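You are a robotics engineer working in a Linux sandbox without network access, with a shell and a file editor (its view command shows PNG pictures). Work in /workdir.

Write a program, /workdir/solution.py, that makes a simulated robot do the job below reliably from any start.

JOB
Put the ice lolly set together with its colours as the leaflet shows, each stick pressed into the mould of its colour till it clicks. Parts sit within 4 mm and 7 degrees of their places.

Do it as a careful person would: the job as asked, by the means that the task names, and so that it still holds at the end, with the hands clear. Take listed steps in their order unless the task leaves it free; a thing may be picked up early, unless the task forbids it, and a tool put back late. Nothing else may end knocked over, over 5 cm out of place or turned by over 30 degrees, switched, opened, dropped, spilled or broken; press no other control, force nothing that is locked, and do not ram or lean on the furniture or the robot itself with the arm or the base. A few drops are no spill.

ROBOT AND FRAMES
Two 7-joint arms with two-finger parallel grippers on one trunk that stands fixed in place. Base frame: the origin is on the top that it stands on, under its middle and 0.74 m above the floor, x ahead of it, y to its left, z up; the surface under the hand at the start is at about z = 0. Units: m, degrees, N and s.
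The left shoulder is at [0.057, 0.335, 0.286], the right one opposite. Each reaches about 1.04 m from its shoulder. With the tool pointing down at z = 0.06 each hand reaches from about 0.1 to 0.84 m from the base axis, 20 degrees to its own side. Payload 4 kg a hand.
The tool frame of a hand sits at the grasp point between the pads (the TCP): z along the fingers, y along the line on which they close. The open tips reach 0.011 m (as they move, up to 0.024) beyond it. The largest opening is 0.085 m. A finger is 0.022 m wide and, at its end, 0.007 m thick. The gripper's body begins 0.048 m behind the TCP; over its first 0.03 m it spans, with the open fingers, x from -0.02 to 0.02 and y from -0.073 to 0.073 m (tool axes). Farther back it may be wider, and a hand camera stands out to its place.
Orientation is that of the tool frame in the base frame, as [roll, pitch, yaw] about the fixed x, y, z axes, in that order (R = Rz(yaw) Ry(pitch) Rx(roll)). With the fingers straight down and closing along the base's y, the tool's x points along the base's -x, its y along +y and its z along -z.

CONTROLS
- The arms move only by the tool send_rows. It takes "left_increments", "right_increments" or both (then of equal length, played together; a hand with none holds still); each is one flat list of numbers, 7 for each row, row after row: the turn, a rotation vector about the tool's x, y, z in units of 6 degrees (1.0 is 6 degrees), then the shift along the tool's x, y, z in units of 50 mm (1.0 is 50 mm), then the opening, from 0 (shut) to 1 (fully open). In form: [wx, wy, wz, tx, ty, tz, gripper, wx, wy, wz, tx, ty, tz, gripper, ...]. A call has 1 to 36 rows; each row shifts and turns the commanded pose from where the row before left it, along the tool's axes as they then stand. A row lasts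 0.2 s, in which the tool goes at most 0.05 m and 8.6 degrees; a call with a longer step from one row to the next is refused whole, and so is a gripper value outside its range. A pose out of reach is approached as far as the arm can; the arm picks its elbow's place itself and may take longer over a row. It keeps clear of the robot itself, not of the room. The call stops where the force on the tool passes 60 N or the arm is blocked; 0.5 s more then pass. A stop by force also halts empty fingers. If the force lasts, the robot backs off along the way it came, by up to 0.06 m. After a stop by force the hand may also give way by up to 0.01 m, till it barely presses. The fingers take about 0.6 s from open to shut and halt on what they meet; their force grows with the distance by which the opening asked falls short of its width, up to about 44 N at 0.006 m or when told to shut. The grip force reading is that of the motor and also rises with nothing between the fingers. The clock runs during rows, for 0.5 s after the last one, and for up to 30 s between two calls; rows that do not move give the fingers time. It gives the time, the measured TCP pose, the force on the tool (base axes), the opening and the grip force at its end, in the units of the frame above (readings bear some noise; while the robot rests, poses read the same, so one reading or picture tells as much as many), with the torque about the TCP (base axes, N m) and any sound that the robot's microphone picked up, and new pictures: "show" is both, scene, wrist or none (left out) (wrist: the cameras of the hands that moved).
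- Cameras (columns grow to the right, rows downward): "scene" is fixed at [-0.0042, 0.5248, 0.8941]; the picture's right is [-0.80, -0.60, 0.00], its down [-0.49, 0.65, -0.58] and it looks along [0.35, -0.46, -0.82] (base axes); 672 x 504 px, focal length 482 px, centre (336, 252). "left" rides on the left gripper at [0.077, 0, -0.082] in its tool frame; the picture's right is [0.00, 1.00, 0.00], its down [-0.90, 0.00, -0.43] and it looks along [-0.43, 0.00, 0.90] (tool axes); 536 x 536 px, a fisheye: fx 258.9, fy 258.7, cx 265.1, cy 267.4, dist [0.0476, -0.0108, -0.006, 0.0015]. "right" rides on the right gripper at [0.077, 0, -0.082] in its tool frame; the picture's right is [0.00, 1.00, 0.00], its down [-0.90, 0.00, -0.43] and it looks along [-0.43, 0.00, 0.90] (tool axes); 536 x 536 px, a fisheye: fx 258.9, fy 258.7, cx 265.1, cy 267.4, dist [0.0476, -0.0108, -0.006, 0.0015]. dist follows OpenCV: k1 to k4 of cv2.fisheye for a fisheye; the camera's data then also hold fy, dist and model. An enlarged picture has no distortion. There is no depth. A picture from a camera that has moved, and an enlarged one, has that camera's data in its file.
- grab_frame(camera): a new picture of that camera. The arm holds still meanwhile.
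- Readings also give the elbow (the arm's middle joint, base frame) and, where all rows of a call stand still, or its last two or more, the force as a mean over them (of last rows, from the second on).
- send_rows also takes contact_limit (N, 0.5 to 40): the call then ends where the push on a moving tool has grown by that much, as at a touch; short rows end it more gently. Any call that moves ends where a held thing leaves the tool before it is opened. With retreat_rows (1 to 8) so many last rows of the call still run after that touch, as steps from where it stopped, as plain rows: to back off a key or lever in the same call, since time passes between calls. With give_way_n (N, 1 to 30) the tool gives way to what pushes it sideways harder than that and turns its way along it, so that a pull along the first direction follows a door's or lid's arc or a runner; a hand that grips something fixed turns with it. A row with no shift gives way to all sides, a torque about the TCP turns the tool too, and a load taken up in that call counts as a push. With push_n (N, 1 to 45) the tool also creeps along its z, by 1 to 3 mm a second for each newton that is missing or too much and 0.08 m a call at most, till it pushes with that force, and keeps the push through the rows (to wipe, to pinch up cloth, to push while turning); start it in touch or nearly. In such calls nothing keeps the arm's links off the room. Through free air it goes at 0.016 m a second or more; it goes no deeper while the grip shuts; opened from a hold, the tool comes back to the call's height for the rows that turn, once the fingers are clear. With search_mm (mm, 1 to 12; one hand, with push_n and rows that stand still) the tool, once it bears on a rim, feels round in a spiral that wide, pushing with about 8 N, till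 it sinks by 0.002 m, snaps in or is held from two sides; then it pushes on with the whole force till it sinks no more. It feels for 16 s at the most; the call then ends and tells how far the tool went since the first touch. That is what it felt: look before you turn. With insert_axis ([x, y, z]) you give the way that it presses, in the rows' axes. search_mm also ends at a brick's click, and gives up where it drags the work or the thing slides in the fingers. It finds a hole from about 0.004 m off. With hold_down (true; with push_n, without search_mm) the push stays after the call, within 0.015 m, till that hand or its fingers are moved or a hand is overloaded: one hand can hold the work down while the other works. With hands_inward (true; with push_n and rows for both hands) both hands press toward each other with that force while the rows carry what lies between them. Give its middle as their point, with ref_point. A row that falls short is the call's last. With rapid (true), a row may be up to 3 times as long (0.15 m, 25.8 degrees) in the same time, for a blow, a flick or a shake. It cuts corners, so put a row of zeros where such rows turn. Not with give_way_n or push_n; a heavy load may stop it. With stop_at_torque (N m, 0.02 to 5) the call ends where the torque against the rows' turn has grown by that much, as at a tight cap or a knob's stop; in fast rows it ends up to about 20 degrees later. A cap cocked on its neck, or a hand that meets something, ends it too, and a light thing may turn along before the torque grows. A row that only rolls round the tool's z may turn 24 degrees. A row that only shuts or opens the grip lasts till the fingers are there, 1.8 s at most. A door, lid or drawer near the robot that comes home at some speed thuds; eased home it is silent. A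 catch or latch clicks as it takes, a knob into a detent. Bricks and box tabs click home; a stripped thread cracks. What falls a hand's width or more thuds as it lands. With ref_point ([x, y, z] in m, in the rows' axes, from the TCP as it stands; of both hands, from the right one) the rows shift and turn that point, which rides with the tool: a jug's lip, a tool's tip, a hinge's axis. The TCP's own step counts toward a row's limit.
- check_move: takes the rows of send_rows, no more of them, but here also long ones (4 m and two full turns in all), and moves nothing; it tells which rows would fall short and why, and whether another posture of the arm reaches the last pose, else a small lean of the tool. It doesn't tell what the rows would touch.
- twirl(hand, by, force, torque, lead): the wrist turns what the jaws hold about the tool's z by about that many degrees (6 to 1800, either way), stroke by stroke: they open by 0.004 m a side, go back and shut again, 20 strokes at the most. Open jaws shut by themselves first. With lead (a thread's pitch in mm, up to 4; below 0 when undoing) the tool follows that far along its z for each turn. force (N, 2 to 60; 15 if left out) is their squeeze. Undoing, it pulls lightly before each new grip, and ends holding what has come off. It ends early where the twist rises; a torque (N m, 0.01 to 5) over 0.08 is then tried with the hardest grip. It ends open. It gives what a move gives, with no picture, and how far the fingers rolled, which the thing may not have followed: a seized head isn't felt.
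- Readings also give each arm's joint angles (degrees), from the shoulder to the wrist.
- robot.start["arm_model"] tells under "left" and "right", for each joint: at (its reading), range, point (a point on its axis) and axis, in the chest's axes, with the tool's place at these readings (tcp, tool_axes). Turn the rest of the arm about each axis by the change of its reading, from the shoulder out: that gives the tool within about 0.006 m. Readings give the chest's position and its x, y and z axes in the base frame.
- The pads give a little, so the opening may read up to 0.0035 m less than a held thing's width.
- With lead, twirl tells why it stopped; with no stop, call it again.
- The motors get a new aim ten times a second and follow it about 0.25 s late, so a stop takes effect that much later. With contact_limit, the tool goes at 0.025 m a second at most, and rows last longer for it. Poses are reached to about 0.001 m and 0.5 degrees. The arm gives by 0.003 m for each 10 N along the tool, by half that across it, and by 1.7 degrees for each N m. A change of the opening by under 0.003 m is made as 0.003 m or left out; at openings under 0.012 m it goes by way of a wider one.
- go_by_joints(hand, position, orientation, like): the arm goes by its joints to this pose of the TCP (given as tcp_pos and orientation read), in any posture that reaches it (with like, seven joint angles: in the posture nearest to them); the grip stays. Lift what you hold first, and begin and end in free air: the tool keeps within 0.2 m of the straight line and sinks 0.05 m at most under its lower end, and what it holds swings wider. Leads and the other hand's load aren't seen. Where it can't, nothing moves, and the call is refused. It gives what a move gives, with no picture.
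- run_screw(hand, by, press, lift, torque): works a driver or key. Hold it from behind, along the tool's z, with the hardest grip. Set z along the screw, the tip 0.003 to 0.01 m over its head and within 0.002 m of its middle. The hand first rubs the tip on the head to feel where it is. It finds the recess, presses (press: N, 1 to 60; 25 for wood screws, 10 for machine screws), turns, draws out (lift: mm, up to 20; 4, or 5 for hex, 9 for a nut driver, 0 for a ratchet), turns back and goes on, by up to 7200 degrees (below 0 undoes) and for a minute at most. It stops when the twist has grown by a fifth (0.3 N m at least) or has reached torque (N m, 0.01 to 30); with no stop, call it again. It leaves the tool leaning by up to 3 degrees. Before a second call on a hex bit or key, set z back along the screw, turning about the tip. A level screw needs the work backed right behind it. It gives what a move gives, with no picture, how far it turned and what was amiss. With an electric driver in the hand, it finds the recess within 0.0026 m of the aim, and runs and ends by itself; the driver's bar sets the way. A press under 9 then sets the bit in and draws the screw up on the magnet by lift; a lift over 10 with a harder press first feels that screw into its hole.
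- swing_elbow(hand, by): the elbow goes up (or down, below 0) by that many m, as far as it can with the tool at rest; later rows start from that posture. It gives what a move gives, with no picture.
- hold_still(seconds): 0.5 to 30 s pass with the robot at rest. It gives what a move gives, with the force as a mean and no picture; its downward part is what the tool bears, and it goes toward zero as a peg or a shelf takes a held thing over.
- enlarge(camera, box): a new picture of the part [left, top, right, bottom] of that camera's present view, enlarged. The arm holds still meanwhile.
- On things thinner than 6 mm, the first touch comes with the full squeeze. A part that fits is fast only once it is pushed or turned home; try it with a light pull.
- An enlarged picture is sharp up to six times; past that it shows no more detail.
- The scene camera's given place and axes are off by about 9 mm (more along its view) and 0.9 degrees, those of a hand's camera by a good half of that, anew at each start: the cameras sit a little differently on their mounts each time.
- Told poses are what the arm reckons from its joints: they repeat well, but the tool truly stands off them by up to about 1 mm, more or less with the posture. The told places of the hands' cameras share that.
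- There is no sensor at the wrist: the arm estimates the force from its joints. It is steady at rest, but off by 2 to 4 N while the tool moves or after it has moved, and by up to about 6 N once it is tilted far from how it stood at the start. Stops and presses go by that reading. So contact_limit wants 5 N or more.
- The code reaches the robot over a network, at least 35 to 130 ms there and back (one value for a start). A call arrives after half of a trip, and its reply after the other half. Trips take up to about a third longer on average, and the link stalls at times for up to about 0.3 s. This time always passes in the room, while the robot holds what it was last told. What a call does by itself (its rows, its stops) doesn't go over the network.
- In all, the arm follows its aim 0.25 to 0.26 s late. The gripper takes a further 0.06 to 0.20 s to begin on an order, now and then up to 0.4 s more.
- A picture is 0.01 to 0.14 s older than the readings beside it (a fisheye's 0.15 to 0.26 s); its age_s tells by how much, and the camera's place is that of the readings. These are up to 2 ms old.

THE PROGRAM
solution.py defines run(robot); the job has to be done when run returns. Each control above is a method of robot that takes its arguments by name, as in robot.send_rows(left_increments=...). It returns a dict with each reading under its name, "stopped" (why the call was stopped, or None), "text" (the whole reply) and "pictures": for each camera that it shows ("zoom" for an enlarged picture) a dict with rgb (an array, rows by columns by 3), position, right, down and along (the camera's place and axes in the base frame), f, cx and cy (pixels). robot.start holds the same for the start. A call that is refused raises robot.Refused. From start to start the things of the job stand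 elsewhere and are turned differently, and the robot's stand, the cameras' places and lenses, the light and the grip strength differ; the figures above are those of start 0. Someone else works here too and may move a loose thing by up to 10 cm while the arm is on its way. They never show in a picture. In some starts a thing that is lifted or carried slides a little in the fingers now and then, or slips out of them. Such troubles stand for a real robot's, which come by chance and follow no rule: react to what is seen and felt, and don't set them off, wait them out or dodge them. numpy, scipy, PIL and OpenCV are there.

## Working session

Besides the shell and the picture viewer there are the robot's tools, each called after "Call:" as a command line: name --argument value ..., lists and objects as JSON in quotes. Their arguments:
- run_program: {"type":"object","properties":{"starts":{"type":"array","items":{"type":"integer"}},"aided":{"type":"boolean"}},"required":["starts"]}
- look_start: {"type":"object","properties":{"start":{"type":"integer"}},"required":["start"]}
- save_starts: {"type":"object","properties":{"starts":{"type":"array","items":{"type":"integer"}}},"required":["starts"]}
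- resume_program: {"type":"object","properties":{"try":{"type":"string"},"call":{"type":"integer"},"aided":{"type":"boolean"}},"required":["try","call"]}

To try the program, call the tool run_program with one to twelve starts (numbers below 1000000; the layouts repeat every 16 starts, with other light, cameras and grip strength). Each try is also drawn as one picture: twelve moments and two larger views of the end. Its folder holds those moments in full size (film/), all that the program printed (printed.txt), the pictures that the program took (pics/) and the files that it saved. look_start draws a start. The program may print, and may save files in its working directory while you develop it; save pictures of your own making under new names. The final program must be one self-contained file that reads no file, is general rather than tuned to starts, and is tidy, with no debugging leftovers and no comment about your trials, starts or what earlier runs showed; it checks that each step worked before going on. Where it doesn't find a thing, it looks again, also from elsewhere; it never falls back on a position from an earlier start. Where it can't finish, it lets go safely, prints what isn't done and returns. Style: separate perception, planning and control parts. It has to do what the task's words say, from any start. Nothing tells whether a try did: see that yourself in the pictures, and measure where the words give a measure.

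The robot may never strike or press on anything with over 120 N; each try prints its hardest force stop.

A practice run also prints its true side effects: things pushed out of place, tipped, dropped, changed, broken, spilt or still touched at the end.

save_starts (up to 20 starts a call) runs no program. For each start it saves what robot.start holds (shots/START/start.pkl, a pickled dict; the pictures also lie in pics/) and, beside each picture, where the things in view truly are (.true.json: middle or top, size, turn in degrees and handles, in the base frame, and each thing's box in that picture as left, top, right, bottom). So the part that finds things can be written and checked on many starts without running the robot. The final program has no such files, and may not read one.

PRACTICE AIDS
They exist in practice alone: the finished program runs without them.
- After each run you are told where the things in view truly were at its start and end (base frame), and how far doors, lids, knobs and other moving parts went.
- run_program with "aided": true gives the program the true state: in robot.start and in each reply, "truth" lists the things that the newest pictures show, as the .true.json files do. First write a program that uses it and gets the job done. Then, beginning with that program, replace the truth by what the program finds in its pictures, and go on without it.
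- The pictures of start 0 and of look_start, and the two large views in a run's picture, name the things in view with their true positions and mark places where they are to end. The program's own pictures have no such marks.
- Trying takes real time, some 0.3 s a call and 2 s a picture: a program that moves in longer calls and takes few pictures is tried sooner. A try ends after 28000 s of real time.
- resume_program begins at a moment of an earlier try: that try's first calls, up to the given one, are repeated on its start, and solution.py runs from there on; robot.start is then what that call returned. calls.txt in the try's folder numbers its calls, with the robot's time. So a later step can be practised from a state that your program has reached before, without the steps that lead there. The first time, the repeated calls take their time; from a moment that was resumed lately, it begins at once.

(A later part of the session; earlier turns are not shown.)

```bash
cd /workdir && sed -n 1,330p src/p3_perception.py
```

```text
# ======================================================================================
# Perception
# ======================================================================================

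COLOURS = ('red', 'orange', 'yellow', 'green', 'blue', 'purple')
LABELS = ('table', 'dull', 'dark', 'grey', 'white', 'wood') + COLOURS
DARK = LABELS.index('dark')
TABLE_RGB = np.array([85.0, 115.0, 108.0])
# For each label: its hues and its least strength, once the picture is balanced on the table top.
HUES = {'dull': (150, 230, .04), 'table': (150, 230, .07), 'wood': (38, 85, .09), 'red': (-15, 38, .15),
        'orange': (38, 63, .30), 'yellow': (68, 115, .19), 'green': (115, 166, .16),
        'blue': (222, 280, .15), 'purple': (280, 345, .10)}
# What else a surface of each colour may look like, in shade or in glare.
LOOKALIKES = {'white': {'grey': .5}, 'grey': {'white': .1, 'dull': .4}, 'wood': {'orange': .6, 'yellow': .3},
              'red': {'orange': .1}, 'orange': {'red': .3, 'wood': .2, 'yellow': .1},
              'yellow': {'orange': .2, 'wood': .3},
              'paper': {'white': 1.0, 'grey': .5, **dict.fromkeys(COLOURS, .3)}}
OTHER_THING = -0.4
FISHEYE_FOCUS = 260.0
TABLE_MIDDLE, TABLE_RADIUS = np.array([.4, 0, 0]), 0.8
# The heights on which a part may have come to rest: table, draining hole, board, rack or block.
IN_BLOCK_LEVEL = 0.006
ANY_LEVELS = (0.0, IN_BLOCK_LEVEL, .016, .03, .056)


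def balance(image):
    """The gains for red, green and blue that give the table top its usual colour."""
    hue, saturation, value = cv2.split(cv2.cvtColor(image / 255, cv2.COLOR_RGB2HSV))
    table = (hue > 130) & (hue < 205) & (saturation > .12) & (saturation < .55) & (value > .15)
    return np.float32(TABLE_RGB / np.median(image[table], axis=0) if table.sum() > 2000 else (1, 1, 1))


def chroma(image):
    """The brightness of each pixel, how red it is against green, and how yellow against blue."""
    red, green, blue = cv2.split(image)
    total = red + green + blue + 15
    return total, (red - green) / total, ((red + green) / 2 - blue) / total


def labelled(image):
    """The label of each pixel of a balanced picture."""
    total, a, b = chroma(image)
    hue, strength = np.degrees(np.arctan2(b, a)), np.hypot(a, b)
    labels = np.where(total > 480, LABELS.index('white'), LABELS.index('grey')).astype(np.uint8)
    for name, (first, last, least) in HUES.items():
        labels[((hue - first) % 360 < last - first) & (strength > least)] = LABELS.index(name)
    labels[(total < 75) | (total < 130) & (labels <= LABELS.index('grey'))] = DARK
    return labels


def likeness(colour):
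    """How much each label speaks for a colour, from -1 to 1."""
    known = {'table': -1.0, 'dull': -1.0, 'dark': 0.0, **LOOKALIKES.get(colour, {}), colour: 1.0}
    return np.array([known.get(label, OTHER_THING) for label in LABELS], np.float32)


class Slack:
    """How far a camera truly is from its told place, in its own axes."""

    def __init__(self, metres, degrees):
        self.spread = np.repeat([metres, math.radians(degrees)], 3)
        self.shift = np.zeros(6)


class View:
    """One picture, with its camera and with the robot's own parts that may be in the way."""

    def __init__(self, picture, mount, blockers, gains=None):
        self.told = framed(picture['position'], picture['along'], np.array(picture['down']))
        self.focus = np.array([picture['f'], picture.get('fy', picture['f'])])
        self.centre = np.array([picture['cx'], picture['cy']]) - 0.5
        self.distortion = picture.get('dist')
        self.mount, self.sway, self.blockers = mount, Slack(.001, .15), blockers
        self.image = cv2.GaussianBlur(picture['rgb'].astype(np.float32), (0, 0), 0.7)
        self.gains = balance(self.image) if gains is None else gains
        self.labels = labelled(self.image * self.gains)
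        self.grain = math.sqrt(max(self.focus[0] / FISHEYE_FOCUS, 1.0))
        self.enlarged_for = None

    @property
    def pose(self):
        return self.told @ twist(self.mount.shift + self.sway.shift)

    def pixels(self, points):
        local = apply(inverse(self.pose), points)
        off_axis = np.maximum(length(local[..., :2]), 1e-9)
        angle = np.minimum(np.arctan2(off_axis, local[..., 2]), 1.5)
        if self.distortion is None:
            radius = np.tan(angle)
        else:
            radius = angle * np.polyval([*self.distortion[::-1], 1.0], angle ** 2)
        return local[..., :2] * (radius / off_axis)[..., None] * self.focus + self.centre

    def framing(self, pixels, border=0):
        return ((pixels > border) & (pixels < np.array(self.labels.shape[::-1]) - 1 - border)).all(-1)

    def square_round(self, points):
        """The left, top, right and bottom of a square of the picture that shows the points."""
        pixels, size = self.pixels(points), len(self.labels)
        half = np.clip(np.ptp(pixels, axis=0).max() / 2 + 12, 55, size / 2)
        middle = np.clip((pixels.min(0) + pixels.max(0)) / 2, half, size - half)
        return [int(side) for side in (*middle - half, *middle + half)]

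    def labels_at(self, points):
        pixels = self.pixels(points)
        inside = self.framing(pixels)
        columns, rows = np.rint(pixels * inside[:, None]).astype(int).T
        return np.where(inside, self.labels[rows, columns], DARK)

    def hidden(self, points, others):
        """Which points lie behind or in the other boxes, or behind or close by the robot."""
        boxes = self.blockers + others
        eye = self.pose[:3, 3]
        start = boxes.local(eye)
        ends = boxes.local(points)
        rays = ends - start + 1e-12
        middle, half = -start / rays, boxes.halves / np.abs(rays)
        enter, leave = (middle - half).max(-1), (middle + half).min(-1)
        short = 1 - .006 / length(points - eye)[:, None]
        behind = (enter > 0) & (enter < leave) & (enter < short)
        margins = np.where(np.arange(len(boxes.halves)) < len(self.blockers.halves), .0015, -.0015)
        return (behind | ((np.abs(ends) - boxes.halves).max(-1) < margins)).any(1)


def evidence(views, colour, points):
    """How much the views agree that there is that colour at the points, from -1 to 1."""
    votes, weights = 0.0, 1e-9
    for view in views:
        labels = view.labels_at(points)
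        weight = np.where(labels == DARK, .15, 1.0) / length(points - view.pose[:3, 3]) ** 2
        votes, weights = votes + weight * likeness(colour)[labels], weights + weight
    return votes / weights


@functools.cache
def probes(kind, rest):
    """Points in a resting part and points beside it, relative to its core."""
    pose = kind.rests[rest]
    solid, random = kind.solid.placed(pose), np.random.default_rng(0)
    faces = solid.halves.prod(1) / solid.halves.min(1)
    chosen = random.choice(len(faces), 300, p=faces / faces.sum())
    local = random.uniform(-1, 1, (300, 3)) * np.maximum(solid.halves[chosen] - .002, 0)
    inner = np.einsum('nij,nj->ni', solid.poses[chosen, :3, :3], local) + solid.poses[chosen, :3, 3]
    ways = np.column_stack([unit(random.normal(size=(3000, 2))), np.zeros(3000)])
    outer = np.tile(inner, (10, 1)) + ways * random.uniform(1, 5, (3000, 1)) * kind.cell
    plumb = outer[:, None] * [1, 1, 0] + np.linspace(0, inner[:, 2].max(), 30)[:, None] * UP
    gaps = solid.distances(plumb).min((1, 2))
    outer = outer[(gaps > kind.cell) & (gaps < 3 * kind.cell)]
    core = apply(pose, kind.core)
    return inner[:90] - core, outer[:90] - core


class Volume:
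    """Evidence for a colour on a grid of cells, worked out only where it is asked for."""

    def __init__(self, views, colour, cell, centre, radius, taken):
        self.views, self.colour, self.cell, self.taken = views, colour, cell, taken
        self.half = int(radius / cell) + 2
        self.shape = (2 * self.half + 1, 2 * self.half + 1, int(min(80 * cell, .45) / cell))
        self.strides = np.array([self.shape[1] * self.shape[2], self.shape[2], 1])
        self.corner = np.array([centre[0] - self.half * cell, centre[1] - self.half * cell, -cell])
        self.values = np.full(math.prod(self.shape), np.nan, np.float32)

    def steps(self, offsets):
        return np.rint(offsets / self.cell).astype(int) @ self.strides

    def points(self, cells):
        return self.corner + np.stack(np.unravel_index(cells, self.shape), axis=-1) * self.cell

    def __getitem__(self, cells):
        new = np.unique(cells[np.isnan(self.values[cells])])
        if len(new):
            points = self.points(new)
            values = evidence(self.views, self.colour, points)
            likely = np.flatnonzero(values > 0)
            for chunk in np.array_split(likely, len(likely) // 5000 + 1):
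                gaps = self.taken.distances(points[chunk]).min(1, initial=1.0)
                values[chunk[gaps < .8 * self.cell]] = OTHER_THING
            self.values[new] = values
        return self.values[cells]


def guesses(views, thing, centre, radius, taken, levels=(0.0,)):
    """Resting poses within a radius at which the thing's colour fills its shape, best first."""
    kind = thing.kind
    volume = Volume(views, thing.colour, kind.cell, centre, radius + kind.radius + 6 * kind.cell, taken)
    span = np.arange(-radius, radius, kind.cell)
    floor = np.stack(np.meshgrid(span + centre[0], span + centre[1], [0.0]), axis=-1).reshape(-1, 3)
    floor = floor[length(floor[:, :2] - centre[:2]) < radius]
    found = []
    for (number, rest), level in itertools.product(enumerate(kind.rests), levels):
        core = apply(rest, kind.core)
        anchors = volume.steps(floor + (core[2] + level) * UP - volume.corner)
        anchors = anchors[volume[anchors] > .15]
        beside = volume[anchors[:, None] + volume.steps(ring(1, 1, .5, 0) * 2 * kind.radius)].mean(1)
        chosen = np.argsort(beside - volume[anchors])[:1500]
        anchors, beside = anchors[chosen], beside[chosen]
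        if not len(anchors):
            continue
        period = 180 if kind is not LEAFLET and abs(rest[2, 2]) > .99 else 360
        yaws = np.arange(0, period, min(12.0, math.degrees(1.2 * kind.cell / kind.radius)))
        inside, around = (volume[anchors[:, None] + np.array(
            [volume.steps(apply(turned('z', yaw), points)) for yaw in yaws])[:, None]].mean(-1)
            for points in probes(kind, number))
        scores, places = inside - .7 * around - .5 * beside, volume.points(anchors)
        for _ in range(3):
            at_yaw, at_place = np.unravel_index(scores.argmax(), scores.shape)
            pose = moved(*places[at_place, :2], level) @ turned('z', yaws[at_yaw]) @ moved(*-core[:2]) @ rest
            found.append((scores[at_yaw, at_place] - .2 * (number > 0 and kind is not STICK), pose))
            scores[np.ix_(np.abs(wrapped((yaws - yaws[at_yaw]) * 360 / period)) < 35 * 360 / period,
                          length(places - places[at_place]) < kind.radius)] = -2
    found.sort(key=lambda guess: -guess[0])
    return [pose for score, pose in found if score > max(.45, found[0][0] - .5)]


def outline(view, kind, pose, spacing):
    """Points along the edges that a part shows in a view, the edges' directions, and which are creases."""
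    eye, normal = view.pose[:3, 3], pose[:3, 2]
    facing = inverse(framed(eye, apply(pose, kind.points.mean(0)) - eye, view.pose[:3, 1]))

    def flat(points):
        local = apply(facing, points)
        return local[:, :2] / np.maximum(local[:, 2:], .01)

    def along(loop):
        edges = np.roll(loop, -1, axis=0) - loop
        shown = np.radians(angle_between(loop - eye, loop + edges - eye)) * view.focus[0]
        marks = np.arange(spacing / 2, shown.sum(), spacing)
        edge = np.searchsorted(np.cumsum(shown), marks)
        share = 1 - (np.cumsum(shown)[edge] - marks) / shown[edge]
        return np.hstack([loop[edge] + share[:, None] * edges[edge], unit(edges[edge])])

    def left_of_eye(found):
        return (np.cross(normal, found[:, 3:]) * unit(eye - found[:, :3])).sum(1)

    hulls = [apply(pose, hull) for hull in kind.hulls]
    loops = [hull[cv2.convexHull(flat(hull).astype(np.float32), returnPoints=False)[:, 0]]
             for hull in hulls]
    samples = []
    for loop in loops:
        found = along(loop)
        for other in (flat(other) for other in loops if other is not loop):
            inward = unit(np.roll(other, -1, axis=0) - other)[:, ::-1] * [-1, 1]
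            depth = flat(found[:, :3]) @ inward.T - (other * inward).sum(1)
            found = found[depth.min(1) < -1.0 / view.focus[0]]
        samples.append(found)
    for rim in (apply(pose, rim) for rim in kind.rims):
        if angle_between(eye - rim.mean(0), normal) < 60:
            found = along(rim)
            found[left_of_eye(found) > 0, :3] -= kind.rim_depth * normal
            samples.append(found)
    borders = sum(map(len, samples))
    for crease in (apply(pose, crease) for crease in kind.creases):
        if view.grain > 1.2 and angle_between(eye - crease.mean(0), normal) < 70:
            found = along(crease)
            found = found[left_of_eye(found) < -.1]
            samples.append(found[~view.hidden(found[:, :3], kind.solid.placed(pose))])
    samples = np.vstack(samples)
    return samples[:, :3], samples[:, 3:], np.arange(len(samples)) >= borders


def edge_offsets(view, colour, pixels, normals, creases, reach):
    """How far along each normal the likeliest edge of a colour lies; NaN where there is none."""
    steps = np.arange(-reach - 2, reach + 2.1, .5)
    grid = (pixels[:, None] + normals[:, None] * steps[:, None]).astype(np.float32)
    shades = cv2.remap(view.image, grid, None, cv2.INTER_CUBIC)
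    own = cv2.remap(likeness(colour)[view.labels], grid, None, cv2.INTER_LINEAR)
    slope = length(shades[:, 2:] - shades[:, :-2])
    before, here, after = slope[:, 2:-4], slope[:, 3:-3], slope[:, 4:-2]
    inside, outside = own[:, :-8], own[:, 8:]
    if colour in COLOURS and view.grain > 1.2:
        # A glossy flank mirrors what is behind it and keeps only a tinge of its own colour.
        _, a, b = chroma(shades * view.gains)
        hue = math.radians(np.mean(HUES[colour][:2]))
        tinge = a * math.cos(hue) + b * math.sin(hue)
        pale = np.hypot(a, b)[:, :-8] < .2
        inside = np.where(pale, np.maximum(inside, np.minimum((tinge[:, :-8] - tinge[:, 8:]) / .04 - 1, .6)), inside)
    merit = np.sqrt(here) * (1.1 + inside) * np.where(creases[:, None], 1.1 + outside, 1 + np.clip(inside - outside, 0, 2))
    merit *= (here >= before) & (here >= after) & (here > 3 + 1.5 * minimum_filter1d(slope, 11)[:, 3:-3])
    merit *= np.exp(-.5 * (steps[4:-4] / (.7 * reach)) ** 2)
    best = np.arange(len(pixels)), merit.argmax(1)
    bend = np.minimum(before[best] - 2 * here[best] + after[best], -1e-6)
    offsets = steps[4:-4][best[1]] + .25 * np.clip((before[best] - after[best]) / bend, -2, 2)
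    return np.where(merit[best] > 0, offsets, np.nan)


# How far a part may be from where it is expected: along and about the axes of the fit's pivot.
RESTING = np.array([.03, .03, .0003, *np.radians([.1, .1, 20])])
LOOSE = np.array([.03, .03, .01, *np.radians([10, 10, 20])])
SEATED = np.array([.002, .002, .001, *np.radians([1, 1, 2])])
PINCHED = np.array([.003, .001, .003, *np.radians([2, 5, 1])])
ASKEW = np.array([.003, .001, .003, *np.radians([10, 5, 2])])
OFFERED = np.array([.003, .003, .003, *np.radians([3, 3, 3])])
# Other starts for a poor match: along and across the thing in units of its radius, and turned.
SHAKES = [(0, 0, 0), *itertools.product((0, -.12, .12, -.24, .24), (0, -.06, .06), (-10, 10))]
# How a held part may have moved: its swing between the pads, its rocking on them, and its slide.
SMALL_SLIPS = [*itertools.product((0, -7, 7), [0], (0, -.005, .005, .01)), (0, -3, 0), (0, 3, 0)]
LARGE_SLIPS = [*itertools.product((-15, 15, -25, 25, -45, 45, -70, 70), [0], (-.004, .006))]


class Fit:
    """A thing's pose while and after its edges are matched with views.

    The last number of its shift is by how many pixels blur makes the thing look swollen.
    """

    def __init__(self, thing, pose, views, others, spread=RESTING, pivot=None):
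        self.thing, self.others, self.spread = thing, others, np.append(spread, .3)
        self.views = [view for view in views if view.enlarged_for is not thing] or views
        self.pivot = moved(*apply(pose, thing.kind.core)) if pivot is None else pivot
        self.from_pivot = inverse(self.pivot) @ pose
        self.shift = np.zeros(7)
        self.misses, self.leverage = np.zeros(0), np.zeros((0, 7))

    @property
    def pose(self):
        return self.pivot @ twist(self.shift[:6]) @ self.from_pivot

    def match(self, view, reach):
        """The offsets to the view's edges, and how they change with the thing and the camera."""
        points, ways, creases = outline(view, self.thing.kind, self.pose, max(3.0, reach / 2) * view.grain)
        shown = view.framing(view.pixels(points), 6) & ~view.hidden(points, self.others)
        shown &= angle_between(points - view.pose[:3, 3], view.pose[:3, 2]) < 60
        points, ways, creases = points[shown], ways[shown], creases[shown]
        if not len(points):
            return np.zeros(0), np.zeros((0, 7)), np.zeros((0, 6))
        pixels = view.pixels(points)
        gradients = (view.pixels(points[:, None] + 1e-5 * np.eye(3)) - pixels[:, None]) / 1e-5
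```

```bash
cd /workdir && sed -n 331,604p src/p3_perception.py
```

```text
        normals = unit(np.einsum('ni,nij->nj', ways, gradients))[:, ::-1] * [1, -1]
        pull = np.einsum('nij,nj->ni', gradients, normals)
        offsets = edge_offsets(view, self.thing.colour, pixels, normals, creases, reach * view.grain)

        def leverage(frame):
            return np.hstack([pull @ frame[:3, :3], np.cross(points - frame[:3, 3], pull) @ frame[:3, :3]])

        by_thing = np.column_stack([leverage(self.pivot @ moved(*self.shift[:3])), ~creases])
        return ((offsets - self.shift[6] * ~creases) / view.grain, by_thing / view.grain,
                -leverage(view.pose) / view.grain)

    @property
    def firmness(self):
        """The share of edges that match, among those that hold the pose in its weakest direction."""
        weights = np.abs(self.leverage[:, :6])
        return ((np.abs(self.misses) < 1.2) @ weights / (weights.sum(0) + 1e-9)).min()

    def body_labels(self):
        """For points throughout the thing and for each view, the label there; 'dark' if hidden."""
        kind = self.thing.kind
        inner = apply(self.pose, np.vstack([probes(kind, 0)[0] @ kind.rests[0][:3, :3] + kind.core, *kind.lips]))
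        return np.concatenate([np.where(view.hidden(inner, self.others), DARK, view.labels_at(inner))
                               for view in self.views])

    @property
    def shown(self):
        return np.mean(self.body_labels != DARK)

    def quality(self):
        """From 0 to 1: the share of edges that match times the share of the body in its colour."""
        labels, colour = self.body_labels[self.body_labels != DARK], self.thing.colour
        commonest = COLOURS[np.bincount(labels, minlength=len(LABELS))[-len(COLOURS):].argmax()]
        if len(labels) < 10 or colour in COLOURS and colour != commonest:
            return 0.0
        return np.sum(np.abs(self.misses) < 1.2) / (len(self.misses) + 20) * np.mean(likeness(colour)[labels] > 0)

    def merit(self):
        """The quality, less a little where the thing was free to lean."""
        return self.quality - .06 * (self.spread[2] > SEATED[2])


def adjust(fits, reaches=(10, 6, 4, 3, 2), slacks=()):
    """Moves the fits, and the given slacks of the cameras with them, until the edges match."""
    free = [*fits, *slacks]
    spread = np.concatenate([item.spread for item in free])
    for reach in reaches:
        offsets, rows = [], []
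        for fit in fits:
            matches = [fit.match(view, reach) for view in fit.views]
            fit.misses, fit.leverage, _ = map(np.concatenate, zip(*matches))
            offsets.append(fit.misses)
            for view, (_, by_thing, by_camera) in zip(fit.views, matches):
                parts = {fit: by_thing, view.mount: by_camera, view.sway: by_camera}
                rows.append(np.hstack([parts.get(item, np.zeros((len(by_thing), len(item.shift)))) for item in free]))
        offsets, rows = np.concatenate(offsets), np.vstack(rows) * spread
        offsets, rows = offsets[~np.isnan(offsets)], rows[~np.isnan(offsets)]
        so_far = np.concatenate([item.shift for item in free]) / spread
        step, noise = np.zeros(len(spread)), max(1.0, reach / 2)
        for scale in (1.5, 1, .7, .5, .5):
            weighted = rows.T / (noise ** 2 + ((offsets - rows @ step) / scale) ** 2)
            step = np.linalg.solve(weighted @ rows + np.eye(len(step)), weighted @ offsets - so_far)
        for item, shift in zip(free, np.split((so_far + step) * spread, np.cumsum([len(item.shift) for item in free]))):
            item.shift = shift


class Scene:
    """The things on the table, each where it was last seen."""

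    FAIR, GOOD, SURE = 0.35, 0.5, 0.65

    def __init__(self):
        self.leaflet = Thing(LEAFLET, 'paper', 'leaflet')
        self.block = Thing(BLOCK, 'wood', 'draining block')
        self.base, self.rack = Thing(BASE, 'white', 'base'), Thing(RACK, 'white', 'rack')
        self.ends = [Thing(END, 'grey', f'{which} end') for which in ('first', 'second')]
        self.moulds = {colour: Thing(MOULD, colour) for colour in COLOURS}
        self.sticks = {colour: Thing(STICK, colour) for colour in COLOURS}
        self.parts = [self.base, self.rack, *self.moulds.values(), *self.sticks.values(), *self.ends]
        self.things = [self.leaflet, self.block, *self.parts]
        self.base_side = None
        self.landmarks = [self.leaflet, self.block, self.rack, self.base]

    def others(self, thing):
        return boxes_of(other for other in self.things if other is not thing)

    @property
    def anchor(self):
        """The part by which the half-built stand is best seen."""
        return self.rack if self.rack.seated else self.base

    def note(self, thing, pose):
        """Notes where a thing is; the whole stand goes with its anchor."""
        if thing.seated and thing is self.anchor:
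            self.base.pose = nearest_twin(levelled(pose), self.base_side)
            for part in self.parts:
                if part.seated:
                    part.pose = self.base.pose @ part.seat
            self.base_side = self.base.pose
        else:
            thing.pose = pose
        thing.lost = False

    def fitted(self, thing, pose, views, spread=RESTING, reaches=(10, 6, 4, 3, 2), pivot=None):
        fit = Fit(thing, pose, views, self.others(thing), spread, pivot)
        adjust([fit], reaches)
        return fit

    def refit(self, thing, views):
        """The best match for a thing close to where it was last seen."""
        rest = thing.pose if thing.seated else thing.kind.at_rest(thing.pose)
        fits = [self.fitted(thing, rest, views, RESTING, (14, 10, 6, 4, 3, 2))] if rest is not None else []
        if not thing.seated and not any(fit.quality > .75 for fit in fits):
            fits.append(self.fitted(thing, thing.pose, views, LOOSE / 3, (14, 10, 6, 4, 3, 2)))
        return max(fits, key=Fit.merit)

    def follow_stand(self, views):
        """Notes where the stand is, if the views show it plainly near its last place; says whether they do."""
        fit = self.refit(self.anchor, views)
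        plain = fit.quality > self.GOOD and fit.firmness > self.FAIR
        if plain:
            self.note(self.anchor, fit.pose)
        return plain

    def mouth(self, colour, views, least):
        """The x and y of a seated mould's opening, if the views show it well enough; else None."""
        fit = self.fitted(self.moulds[colour], self.moulds[colour].pose, views, SEATED)
        return tuple(apply(fit.pose, MOULD_HEIGHT * UP)[:2]) if fit.quality > least else None

    def held_fit(self, thing, tool, views, spread):
        """The best match for a part between the fingers, where it may have swung, rocked or slid."""
        unchanged = best = self.fitted(thing, thing.pose, views, spread, (5, 4, 3, 2, 2), tool)
        for changes in (SMALL_SLIPS, LARGE_SLIPS):
            poses = [tool @ turned('y', swing) @ turned('x', rock) @ moved(z=slide) @ inverse(tool) @ thing.pose
                     for swing, rock, slide in changes]
            best = max([best, *(self.fitted(thing, pose, views, spread, (14, 10, 7, 5, 4, 3, 2), tool) for pose in poses)],
                       key=lambda fit: fit.quality + fit.firmness + .1 * (fit is unchanged))
            if best.quality > self.GOOD and best.firmness > self.GOOD:
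                break
        return best

    def plausible(self, fit):
        """Whether a fitted part is neither sunk into the table nor into anything else."""
        solid, poses = fit.thing.kind.solid, fit.pose[None]
        return min(solid.lowest(poses)[0], solid.clearance(poses, fit.others)[0]) > -1.7 * fit.thing.kind.cell

    def best_fit(self, thing, views, centre=TABLE_MIDDLE, radius=TABLE_RADIUS, anywhere=False):
        """The best match for a thing within a radius, lying flat or else leaning; or None."""
        levels = ((thing.seat[2, 3],) if thing.seated else ANY_LEVELS if anywhere
                  else (0.0, IN_BLOCK_LEVEL) if thing.kind is STICK else (0.0,))
        small = thing.kind.cell < .005
        reaches = (6, 4, 3, 2) if small else (20, 14, 10, 6, 4, 3)
        fits = []
        for pose in guesses(views, thing, centre, radius, STAND + self.others(thing), levels)[:8 + 12 * anywhere]:
            fits.append(self.fitted(thing, pose, views, RESTING, (10, *reaches)))
            if (small or anywhere) and .2 < fits[-1].quality < .8:
                fits.append(self.fitted(thing, fits[-1].pose, views, LOOSE, (10, 8, *reaches)))
            fits = list(filter(self.plausible, fits))
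            if any(fit.quality > .8 for fit in fits):
                break
        best = max(fits, key=Fit.merit, default=None)
        for along, across, turn in () if small or best is None else SHAKES:
            if best.quality < self.SURE:
                pose = best.pose @ moved(along * thing.kind.radius, across * thing.kind.radius) @ turned('z', turn)
                fit = self.fitted(thing, pose, views, RESTING, (30, 20, *reaches))
                best = max(filter(self.plausible, (best, fit)), key=Fit.merit)
        return best

    def find(self, thing, views, least, **where):
        """Searches for a thing and notes where it is; says whether it was found."""
        fit = self.best_fit(thing, views, **where)
        if fit and fit.quality > least:
            self.note(thing, fit.pose)
        return bool(fit and fit.quality > least)

    def absent(self, things, view):
        """Those of the things that the view should show plainly, but doesn't."""
        near = [thing for thing in things if thing.pose is not None and length(thing.core - view.pose[:3, 3]) < .35]
        fits = [self.fitted(thing, thing.pose, [view], RESTING, (8, 5, 3, 2)) for thing in near]
        return [fit.thing for fit in fits if len(fit.misses) > 40 and fit.shown > .5 and fit.quality < .25]

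    def calibrate(self, views):
        """Works out how the cameras sit on the hands, from the large things seen from all sides."""
        fits = [Fit(thing, levelled(thing.pose), views, self.others(thing))
                for thing in self.landmarks if thing.pose is not None]
        adjust(fits[-3:], (14, 10, 6, 4, 3, 2), [*{view.mount for view in views}, *(view.sway for view in views)])
        for fit in fits[:-3]:
            adjust([fit])
        for fit in fits:
            fit.thing.pose, fit.thing.lost = (fit.pose, False) if fit.quality > self.SURE else (None, True)

    def find_landmarks(self, views):
        """Finds the large things, each of which helps to set the cameras right for the next."""
        for thing in self.landmarks * 3:
            if thing.lost and self.find(thing, views, .25):
                self.calibrate(views)

    def colour_order(self, views):
        """The colours of the six places as the leaflet shows them; None if they are not clear."""
        patches = apply(self.leaflet.pose, KEY_PATCHES[:, None] + np.outer([-.007, 0, .007], X_AXIS)).reshape(-1, 3)
        views = [view for view in views if not view.hidden(patches, self.others(self.leaflet)).any()
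                 and (view.pose[:3, 3] - patches[0]) @ (self.leaflet.pose @ LEAFLET_LEAN)[:3, 1] < -.1]
        if not views:
            return None
        votes = np.array([evidence(views, colour, patches).reshape(6, -1).mean(1) for colour in COLOURS])
        order = [COLOURS[best] for best in votes.argmax(0)]
        return order if len(set(order)) == len(COLOURS) and votes.max(0).min() > .3 else None

    def assign_seats(self, order):
        """Gives each part its seat, with the leaflet's back row away from the reader; returns them in order."""
        if not -135 < wrapped(heading(self.base.pose) - heading(self.leaflet.pose)) < 45:
            self.base.pose = self.base.pose @ HALF_TURN
        self.base_side, self.base.seated = self.base.pose, True
        self.ends.sort(key=lambda end: apply(inverse(self.base.pose), end.core)[0])
        for end, x in zip(self.ends, (-END_X, END_X)):
            end.seat = moved(x, 0, FLOOR_Z)
        self.rack.seat = moved(z=RACK_Z)
        for colour, (y, x) in zip(order, itertools.product((MOULD_Y, -MOULD_Y), (-MOULD_X, 0, MOULD_X))):
            self.moulds[colour].seat = moved(x, y, FLOOR_Z)
            self.sticks[colour].seat = moved(x, y, FLOOR_Z + MOULD_HEIGHT)
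        middles_first = [order[place] for place in (1, 0, 2, 4, 3, 5)]
        return [*self.ends, self.rack, *map(self.moulds.get, middles_first), *map(self.sticks.get, middles_first)]

    def lying_on_stand(self):
        """The loose parts that lie where the stand is to rise."""
        room = box((-.131, .131), (-.064, .064), (0, .15))
        return [part for part in self.parts if not part.seated and not part.lost
                and room.clearance(self.base.pose[None], part.boxes())[0] < -.003]

    def in_seat(self, part, views):
        """Whether the views show a part in its seat; None if they don't show enough of that place."""
        seat = self.base.pose @ part.seat
        fit = max((self.fitted(part, seat, views, spread) for spread in (SEATED, LOOSE / 3)), key=Fit.merit)
        offset = apply(fit.pose, part.kind.core) - apply(seat, part.kind.core)
        if fit.quality > self.GOOD:
            return bool(length(offset[:2]) < .007 and abs(offset[2]) < .004 and difference(fit.pose, seat)[1] < 7)
        return False if len(fit.misses) > 40 and fit.shown > .5 and fit.quality < .25 else None

    def seat(self, part):
        part.pose, part.seated, part.lost = self.base.pose @ part.seat, True, False
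        part.has_been_seated = True

    def check_seats(self, parts, views):
        """Counts those of the seated parts as lost that the views show to be out of their seats."""
        for part in parts:
            if part.seated and self.in_seat(part, views) is False:
                part.seated, part.lost = False, True


Table = namedtuple('Table', 'points bare')


def table_grid(views, known=Boxes()):
    """Points on the table top, and which of them are bare but for the known things."""
    span = np.arange(-TABLE_RADIUS, TABLE_RADIUS, .02)
    points = TABLE_MIDDLE + np.stack(np.meshgrid(span, span, [0.0]), axis=-1).reshape(-1, 3)
    bare = evidence(views, 'table', points)
    inside = Delaunay(points[bare > .6, :2]).find_simplex(points[:, :2]) >= 0
    shaded = np.mean([view.hidden(points, known) for view in views], axis=0) - np.mean(
        [view.hidden(points, Boxes()) for view in views], axis=0)
    bare = (bare + 2 * shaded > .3) | (known.distances(points).min(1, initial=1.0) < .015)
    bare &= binary_erosion(inside.reshape(len(span), -1), iterations=3).ravel()
    return Table(points[inside], bare[inside])


def exposure(views, points, boxes):
    """How well each point has been seen: more for nearer and more frontal views."""
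    total = np.zeros(len(points))
    for view in views:
        rays = points - view.pose[:3, 3]
        shown = (angle_between(rays, view.pose[:3, 2]) < 55) & ~view.hidden(points, boxes)
        total += shown * (.3 / length(rays)) ** 3
    return total
```

```bash
cd /workdir && cat src/p2_models.py
```

```text
# ======================================================================================
# Models of the parts and of the robot
# ======================================================================================

# Where a part can be pinched: the middle of the pads, the line on which they close, the width
# there, how far the finger tips may pass that middle, how much less it is liked, and by which
# angles the pads may stand askew.
Pinch = namedtuple('Pinch', 'point axis width depths penalty skews', defaults=[(0,)])
X_AXIS, Y_AXIS, Z_AXIS = np.eye(3)


def ring(size_x, size_y, radius, z, x=0.0, y=0.0):
    """The outline of a level rounded rectangle, anticlockwise."""
    angles = np.radians(np.add.outer([0, 90, 180, 270], [0, 30, 60, 90]))
    sides = np.array([[1, 1], [-1, 1], [-1, -1], [1, -1]])
    centres = sides * [size_x / 2 - radius, size_y / 2 - radius] + [x, y]
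    flat = centres[:, None] + radius * np.stack([np.cos(angles), np.sin(angles)], axis=-1)
    return np.column_stack([flat.reshape(-1, 2), np.full(16, z)])


def slab(size_x, size_y, radius, bottom, top, x=0.0, y=0.0):
    return np.vstack([ring(size_x, size_y, radius, z, x, y) for z in (bottom, top)])


def bevelled(size_x, size_y, radius, bottom, top, x=0.0, bevel=.0005):
    """A slab with its upper and lower edges taken off."""
    return np.vstack([slab(size_x, size_y, radius, bottom + bevel, top - bevel, x),
                      slab(size_x - 2 * bevel, size_y - 2 * bevel, radius - bevel, bottom, top, x)])


def bounding(hulls):
    return sum((box(*np.column_stack([hull.min(0), hull.max(0)])) for hull in hulls), Boxes())


def grating(size_x, size_y, top, hole_x, hole_y, radius, pitch_x, pitch_y):
    """The boxes of a plate with two rows of three holes, and the rims of those holes."""
    xs, ys = (-pitch_x, 0, pitch_x), (-pitch_y, pitch_y)

    def bars(size, hole, middles):
        return np.reshape([-size / 2, *np.add.outer(middles, (-hole / 2, hole / 2)).ravel(), size / 2], (-1, 2))

    boxes = ([box(bar, (-size_y / 2, size_y / 2), (0, top)) for bar in bars(size_x, hole_x, xs)]
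             + [box((-size_x / 2, size_x / 2), bar, (0, top)) for bar in bars(size_y, hole_y, ys)])
    return sum(boxes, Boxes()), [ring(hole_x, hole_y, radius, top, x, y) for x in xs for y in ys]


class Kind:
    """The shape of a part: convex hulls, the rims of its openings, and how it can lie."""

    def __init__(self, name, hulls, core, cell, *, boxes=None, rims=(), rim_depth=0.0, creases=(),
                 lips=(), rests=(np.eye(4),), pinches=(), backing=Boxes()):
        self.name, self.hulls, self.rims, self.pinches = name, hulls, rims, pinches
        self.core, self.cell, self.rim_depth, self.creases = np.array(core), cell, rim_depth, creases
        self.lips = lips
        self.solid = boxes or bounding(hulls)
        self.boxes = self.solid + backing
        self.points = np.vstack(hulls)
        self.radius = length(self.points - self.core).max()
        self.rests = [moved(z=-apply(rest, self.points)[:, 2].min()) @ rest for rest in rests]

    def at_rest(self, pose):
        """The way of lying on the table that a pose is close to, or None."""
        for rest in (rest @ twin for rest in self.rests for twin in (np.eye(4), HALF_TURN)):
            lying = turned('z', heading(pose @ inverse(rest))) @ rest
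            offset = apply(pose, self.core) - apply(lying, self.core)
            if angle_between(pose[2, :3], rest[2, :3]) < 7 and abs(offset[2]) < .0045:
                return moved(*offset[:2]) @ lying
        return None


END_X, PEG_Y, FLOOR_Z, END_HEIGHT, RACK_Z = 0.112, 0.03, 0.005, 0.045, 0.0507
MOULD_X, MOULD_Y, MOULD_HEIGHT = 0.066, 0.033, 0.08

BASE_HALF = (box((-.131, .131), (.061, .064), (0, .01)) + box((.128, .131), (-.064, .064), (0, .01))
             + box((END_X - .0116, END_X + .0116), (-.0486, .0486), (0, .015)))
BASE = Kind(
    'base', [slab(.262, .128, .007, 0, .010)]
    + [bevelled(.0232, .0972, .001, FLOOR_Z, .015, x) for x in (-END_X, END_X)], (0, 0, .005), .008,
    boxes=box((-.131, .131), (-.064, .064), (0, FLOOR_Z)) + BASE_HALF + BASE_HALF.placed(HALF_TURN),
    rims=[ring(.0172, .0912, .0003, .015, x) for x in (-END_X, END_X)])

END = Kind(
    'end', [bevelled(.016, .09, .001, 0, END_HEIGHT)]
    + [np.vstack([slab(.008, .008, .004, END_HEIGHT, .053, 0, y),
                  ring(.0055, .0055, .00275, .056, 0, y)]) for y in (-PEG_Y, PEG_Y)],
    (0, 0, .03), .004, rests=[np.eye(4), turned('y', 90), turned('x', 90)],
    creases=[ring(.0155, .0895, .001, END_HEIGHT - .0003)],
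    pinches=[Pinch((0, 0, .033), X_AXIS, .016, [.011], 0)]
    + [Pinch((0, y, .033), X_AXIS, .016, [.011], 1.5) for y in (-.03, .03)]
    + [Pinch((0, y, .0225), Z_AXIS, END_HEIGHT, [.005], 1) for y in (-.011, .011)])

RACK_PLATE, RACK_WINDOWS = grating(.246, .112, .005, .045, .025, .006, MOULD_X, MOULD_Y)
RACK = Kind(
    'rack', [slab(.246, .112, .006, 0, .005), slab(.07, .012, .002, .005, .0265)], (0, 0, .004), .006,
    boxes=RACK_PLATE + box((-.035, .035), (-.006, .006), (0, .027)), rims=RACK_WINDOWS, rim_depth=.005,
    pinches=[Pinch((0, 0, .018), Y_AXIS, .012, [.010], 0)])

MOULD = Kind(
    'mould', [np.vstack([ring(.038, .018, .006, 0), ring(.046, .026, .007, MOULD_HEIGHT)])],
    (0, 0, .06), .004, rims=[ring(.042, .022, .005, MOULD_HEIGHT)], lips=[ring(.044, .024, .006, MOULD_HEIGHT)],
    creases=[ring(.0457, .0257, .007, MOULD_HEIGHT - .0002)],
    boxes=box((-.023, .023), (-.013, .013), (.04, .08)) + box((-.021, .021), (-.011, .011), (0, .04)),
    rests=[np.eye(4), turned('x', 87), turned('y', 87), turned('x', 180)],
    pinches=[Pinch((0, 0, .069), Y_AXIS, .0255, [.008], 0),
             Pinch((0, 0, .069), X_AXIS, .0455, [.008], .5),
             Pinch((0, 0, .018), Y_AXIS, .021, [.008], 1),
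             Pinch((0, 0, .018), X_AXIS, .041, [.007], 1)])

STICK = Kind(
    'stick', [np.vstack([slab(.026, .012, .0037, .004, .0335), ring(.022, .008, .002, .036)]),
              slab(.05, .03, .007, 0, .004), slab(.039, .019, .006, -.005, .001),
              slab(.011, .004, .001, -.056, 0)], (0, 0, .012), .004,
    rests=[turned('x', 106), turned('x', 77), turned('y', 110), turned('y', 71), np.eye(4),
           turned('x', 180)],
    pinches=[Pinch((0, 0, .020), Y_AXIS, .012, [.012], 0),
             Pinch((0, 0, .022), X_AXIS, .026, [.010], 1),
             Pinch((0, 0, -.036), X_AXIS, .011, [.009, .005], 0, (0, -14, 14, -24, 24)),
             Pinch((0, 0, -.048), X_AXIS, .011, [.009, .005], 1, (0, -14, 14, -24, 24)),
             Pinch((0, 0, -.036), Y_AXIS, .004, [.009, .005], 1),
             Pinch((0, 0, -.003), X_AXIS, .05, [.008], 3)]
    + [Pinch((x, 0, -.0005), Z_AXIS, .009, [.007, .003], 4) for x in (-.027, .027)])

BLOCK_BODY, BLOCK_HOLES = grating(.212, .108, .062, .04, .02, .003, .072, .029)
BLOCK = Kind('draining block', [slab(.212, .108, .004, 0, .062)], (0, 0, .05), .008,
             boxes=BLOCK_BODY, rims=BLOCK_HOLES)

# The leaflet's frame: at the middle of its lower edge, x to the reader's right, y away from them.
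# It is a tent card with its back to the wall.
LEAFLET_WIDTH, LEAFLET_LENGTH, LEAFLET_LEAN = 0.42, 0.30, turned('x', -29.5)
LEAFLET_FACE = box((-LEAFLET_WIDTH / 2, LEAFLET_WIDTH / 2), (0, .002), (0, LEAFLET_LENGTH))
LEAFLET = Kind(
    'leaflet', LEAFLET_FACE.placed(LEAFLET_LEAN).corners(), apply(LEAFLET_LEAN, (0, 0, .04)), .016,
    boxes=LEAFLET_FACE.placed(LEAFLET_LEAN),
    backing=box((-.2, .2), (0, .07), (0, LEAFLET_LENGTH)).placed(LEAFLET_LEAN)
    + box((-.2, .2), (.08, .17), (0, .14)) + box((-2, 2), (.21, 1), (0, 2)))
# The middles of the six colour patches in its picture from above: back row first, from the left.
KEY_PATCHES = apply(LEAFLET_LEAN, [(x, 0, up) for up in (.0635, .028) for x in (.066, .1015, .137)])

# The arms' columns and the mast between them.
STAND = (box((.01, .11), (.28, .38), (0, .33)) + box((.01, .11), (-.38, -.28), (0, .33))
         + sum((box((-x, x), (-y, y), (0, .07)) for x, y in ((.05, .026), (.04, .04), (.026, .05))), Boxes())
         + box((-.12, .072), (-.028, .028), (.06, .097))
         + box((-.022, .022), (-.022, .022), (0, 1.2)).placed(moved(0, 0, .09) @ turned('y', -13)))
CAMERA_PLACE = np.array([0.077, 0.0, -0.082])
WIDEST = 0.085


def finger_reach(width):
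    """How far the finger tips stand beyond the TCP at an opening."""
    return math.sqrt(.05715 ** 2 - (width / 2 - .0049) ** 2) - .0329


def gripper(width):
    """The hand with its cameras, in the tool frame."""
    tip, half = finger_reach(width), width / 2
    finger = (box((-.011, .011), (half, half + .007), (tip - .038, tip))
              + box((-.011, .011), (half + .005, half + .013), (tip - .038, tip - .006))
              + box((-.016, .016), (half, half + .033), (tip - .058, tip - .038))
              + box((-.019, .019), (.01, .062 + .14 * width), (-.1, tip - .056)))
    return (finger + finger.placed(HALF_TURN) + box((-.02, .02), (-.042, .042), (-.1, -.048))
            + box((-.043, .043), (-.043, .043), (-.17, -.1))
            + box((.04, .1), (-.016, .016), (-.118, -.08))
            + box((-.056, -.03), (-.02, .02), (-.12, -.083))
            + box((0, .082), (-.046, .046), (-.168, -.14)))


class Thing:
    """A thing in the room. Its pose is None until it is found; its seat is relative to the base."""

    def __init__(self, kind, colour, name=None):
        self.kind, self.colour, self.name = kind, colour, name or f'{colour} {kind.name}'
        self.pose, self.lost = None, True
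        self.seat, self.seated, self.has_been_seated = np.eye(4), False, False

    @property
    def core(self):
        return apply(self.pose, self.kind.core)

    def boxes(self):
        return Boxes() if self.pose is None else self.kind.boxes.placed(self.pose)


def boxes_of(things):
    return sum((thing.boxes() for thing in things), Boxes())


class Trouble(Exception):
    """A step that did not work out."""


class Misfit(Trouble):
    """A part did not go into its seat as it was held."""


class Dropped(Trouble):
    """A part fell, and may have upset others."""


class Missing(Trouble):
    """A search for a thing was in vain."""
```

```bash
cd /workdir && cat dev/ed.py dev/summ.py dev/build.py && ls dev tries 2>/dev/null | head -100; ls
```

```text
def sub(f,a,b,n=1):
    f='/workdir/'+f if not f.startswith('/') else f
    s=open(f).read(); assert s.count(a)>=1,(f,a); assert n!=1 or s.count(a)==1,(f,a,s.count(a)); open(f,'w').write(s.replace(a,b))
def between(f,a,b,new):
    f='/workdir/'+f
    s=open(f).read(); assert s.count(a)==1,(f,a,s.count(a)); i=s.index(a); j=s.index(b,i+1) if b else len(s); open(f,'w').write(s[:i]+new+s[j:])
P1,P2,P3,P4,P5,P6='src/p1_geometry.py','src/p2_models.py','src/p3_perception.py','src/p4b_plan.py','src/p5_control.py','src/p6_job.py'
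import sys,re,glob
for d in sorted(glob.glob(f'/workdir/runs/{sys.argv[1]}_*'),key=lambda d:int(d.split('start')[1])):
    L=open(d+'/log.txt').read().split('\n');cur=None;out=[];n=0;snap=False;F=0
    for l in L:
        m=re.search(r'PLAN #\d+ (\w+ \w+|rack)',l)
        if m: cur=m.group(1)
        if '  insert (' in l: n=0;snap=''
        if 'send' in l and 'contact_limit' in l:
            n+=1
            if 'snap' in l or 'click' in l: snap=re.search(r"limit': (\d+)",l).group(1)
        m=re.search(r' F \[(.*?)\]',l)
        if m: F=max(F,max(abs(float(x)) for x in m.group(1).split()))
        if 'inserted' in l and ('stick' in cur or n>1): out.append(f"{cur[0]}{cur.split()[-1][0]}{'' if 'True' in l else '!FAIL'}:{n}"+(f"/{snap or 'NOSNAP'}" if 'stick' in cur else ''))
    print(d.split('start')[1],' '.join(out),'Fmax',F,'thud',sum('thud' in l for l in L),'ref',sum('REFUSED' in l for l in L),[l.strip() for l in L if 'END' in l])
import glob,sys
s=''.join(open(f).read() for f in sorted(glob.glob('/workdir/src/p*.py')))
for extra in sys.argv[1:]: s+='\n\n'+open(f'/workdir/dev/{extra}.py').read()
open('/workdir/solution.py','w').write(s)
compile(s,'solution.py','exec');print(len(s.splitlines()),'lines')
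dev:
build.py
cal
colstat.py
crop.py
dbg.py
dimfit.py
ed.py
explib.py
fake.py
geofit.py
geofit2.py
geofit3.py
geofit4.py
lib.py
mont.py
show.py
summ.py
t11.py
t16.py
trust.py
x_dims.py
x_end.py
x_survey.py
bak
dev
pics
runs
shots
solution.py
src
start0
view
```

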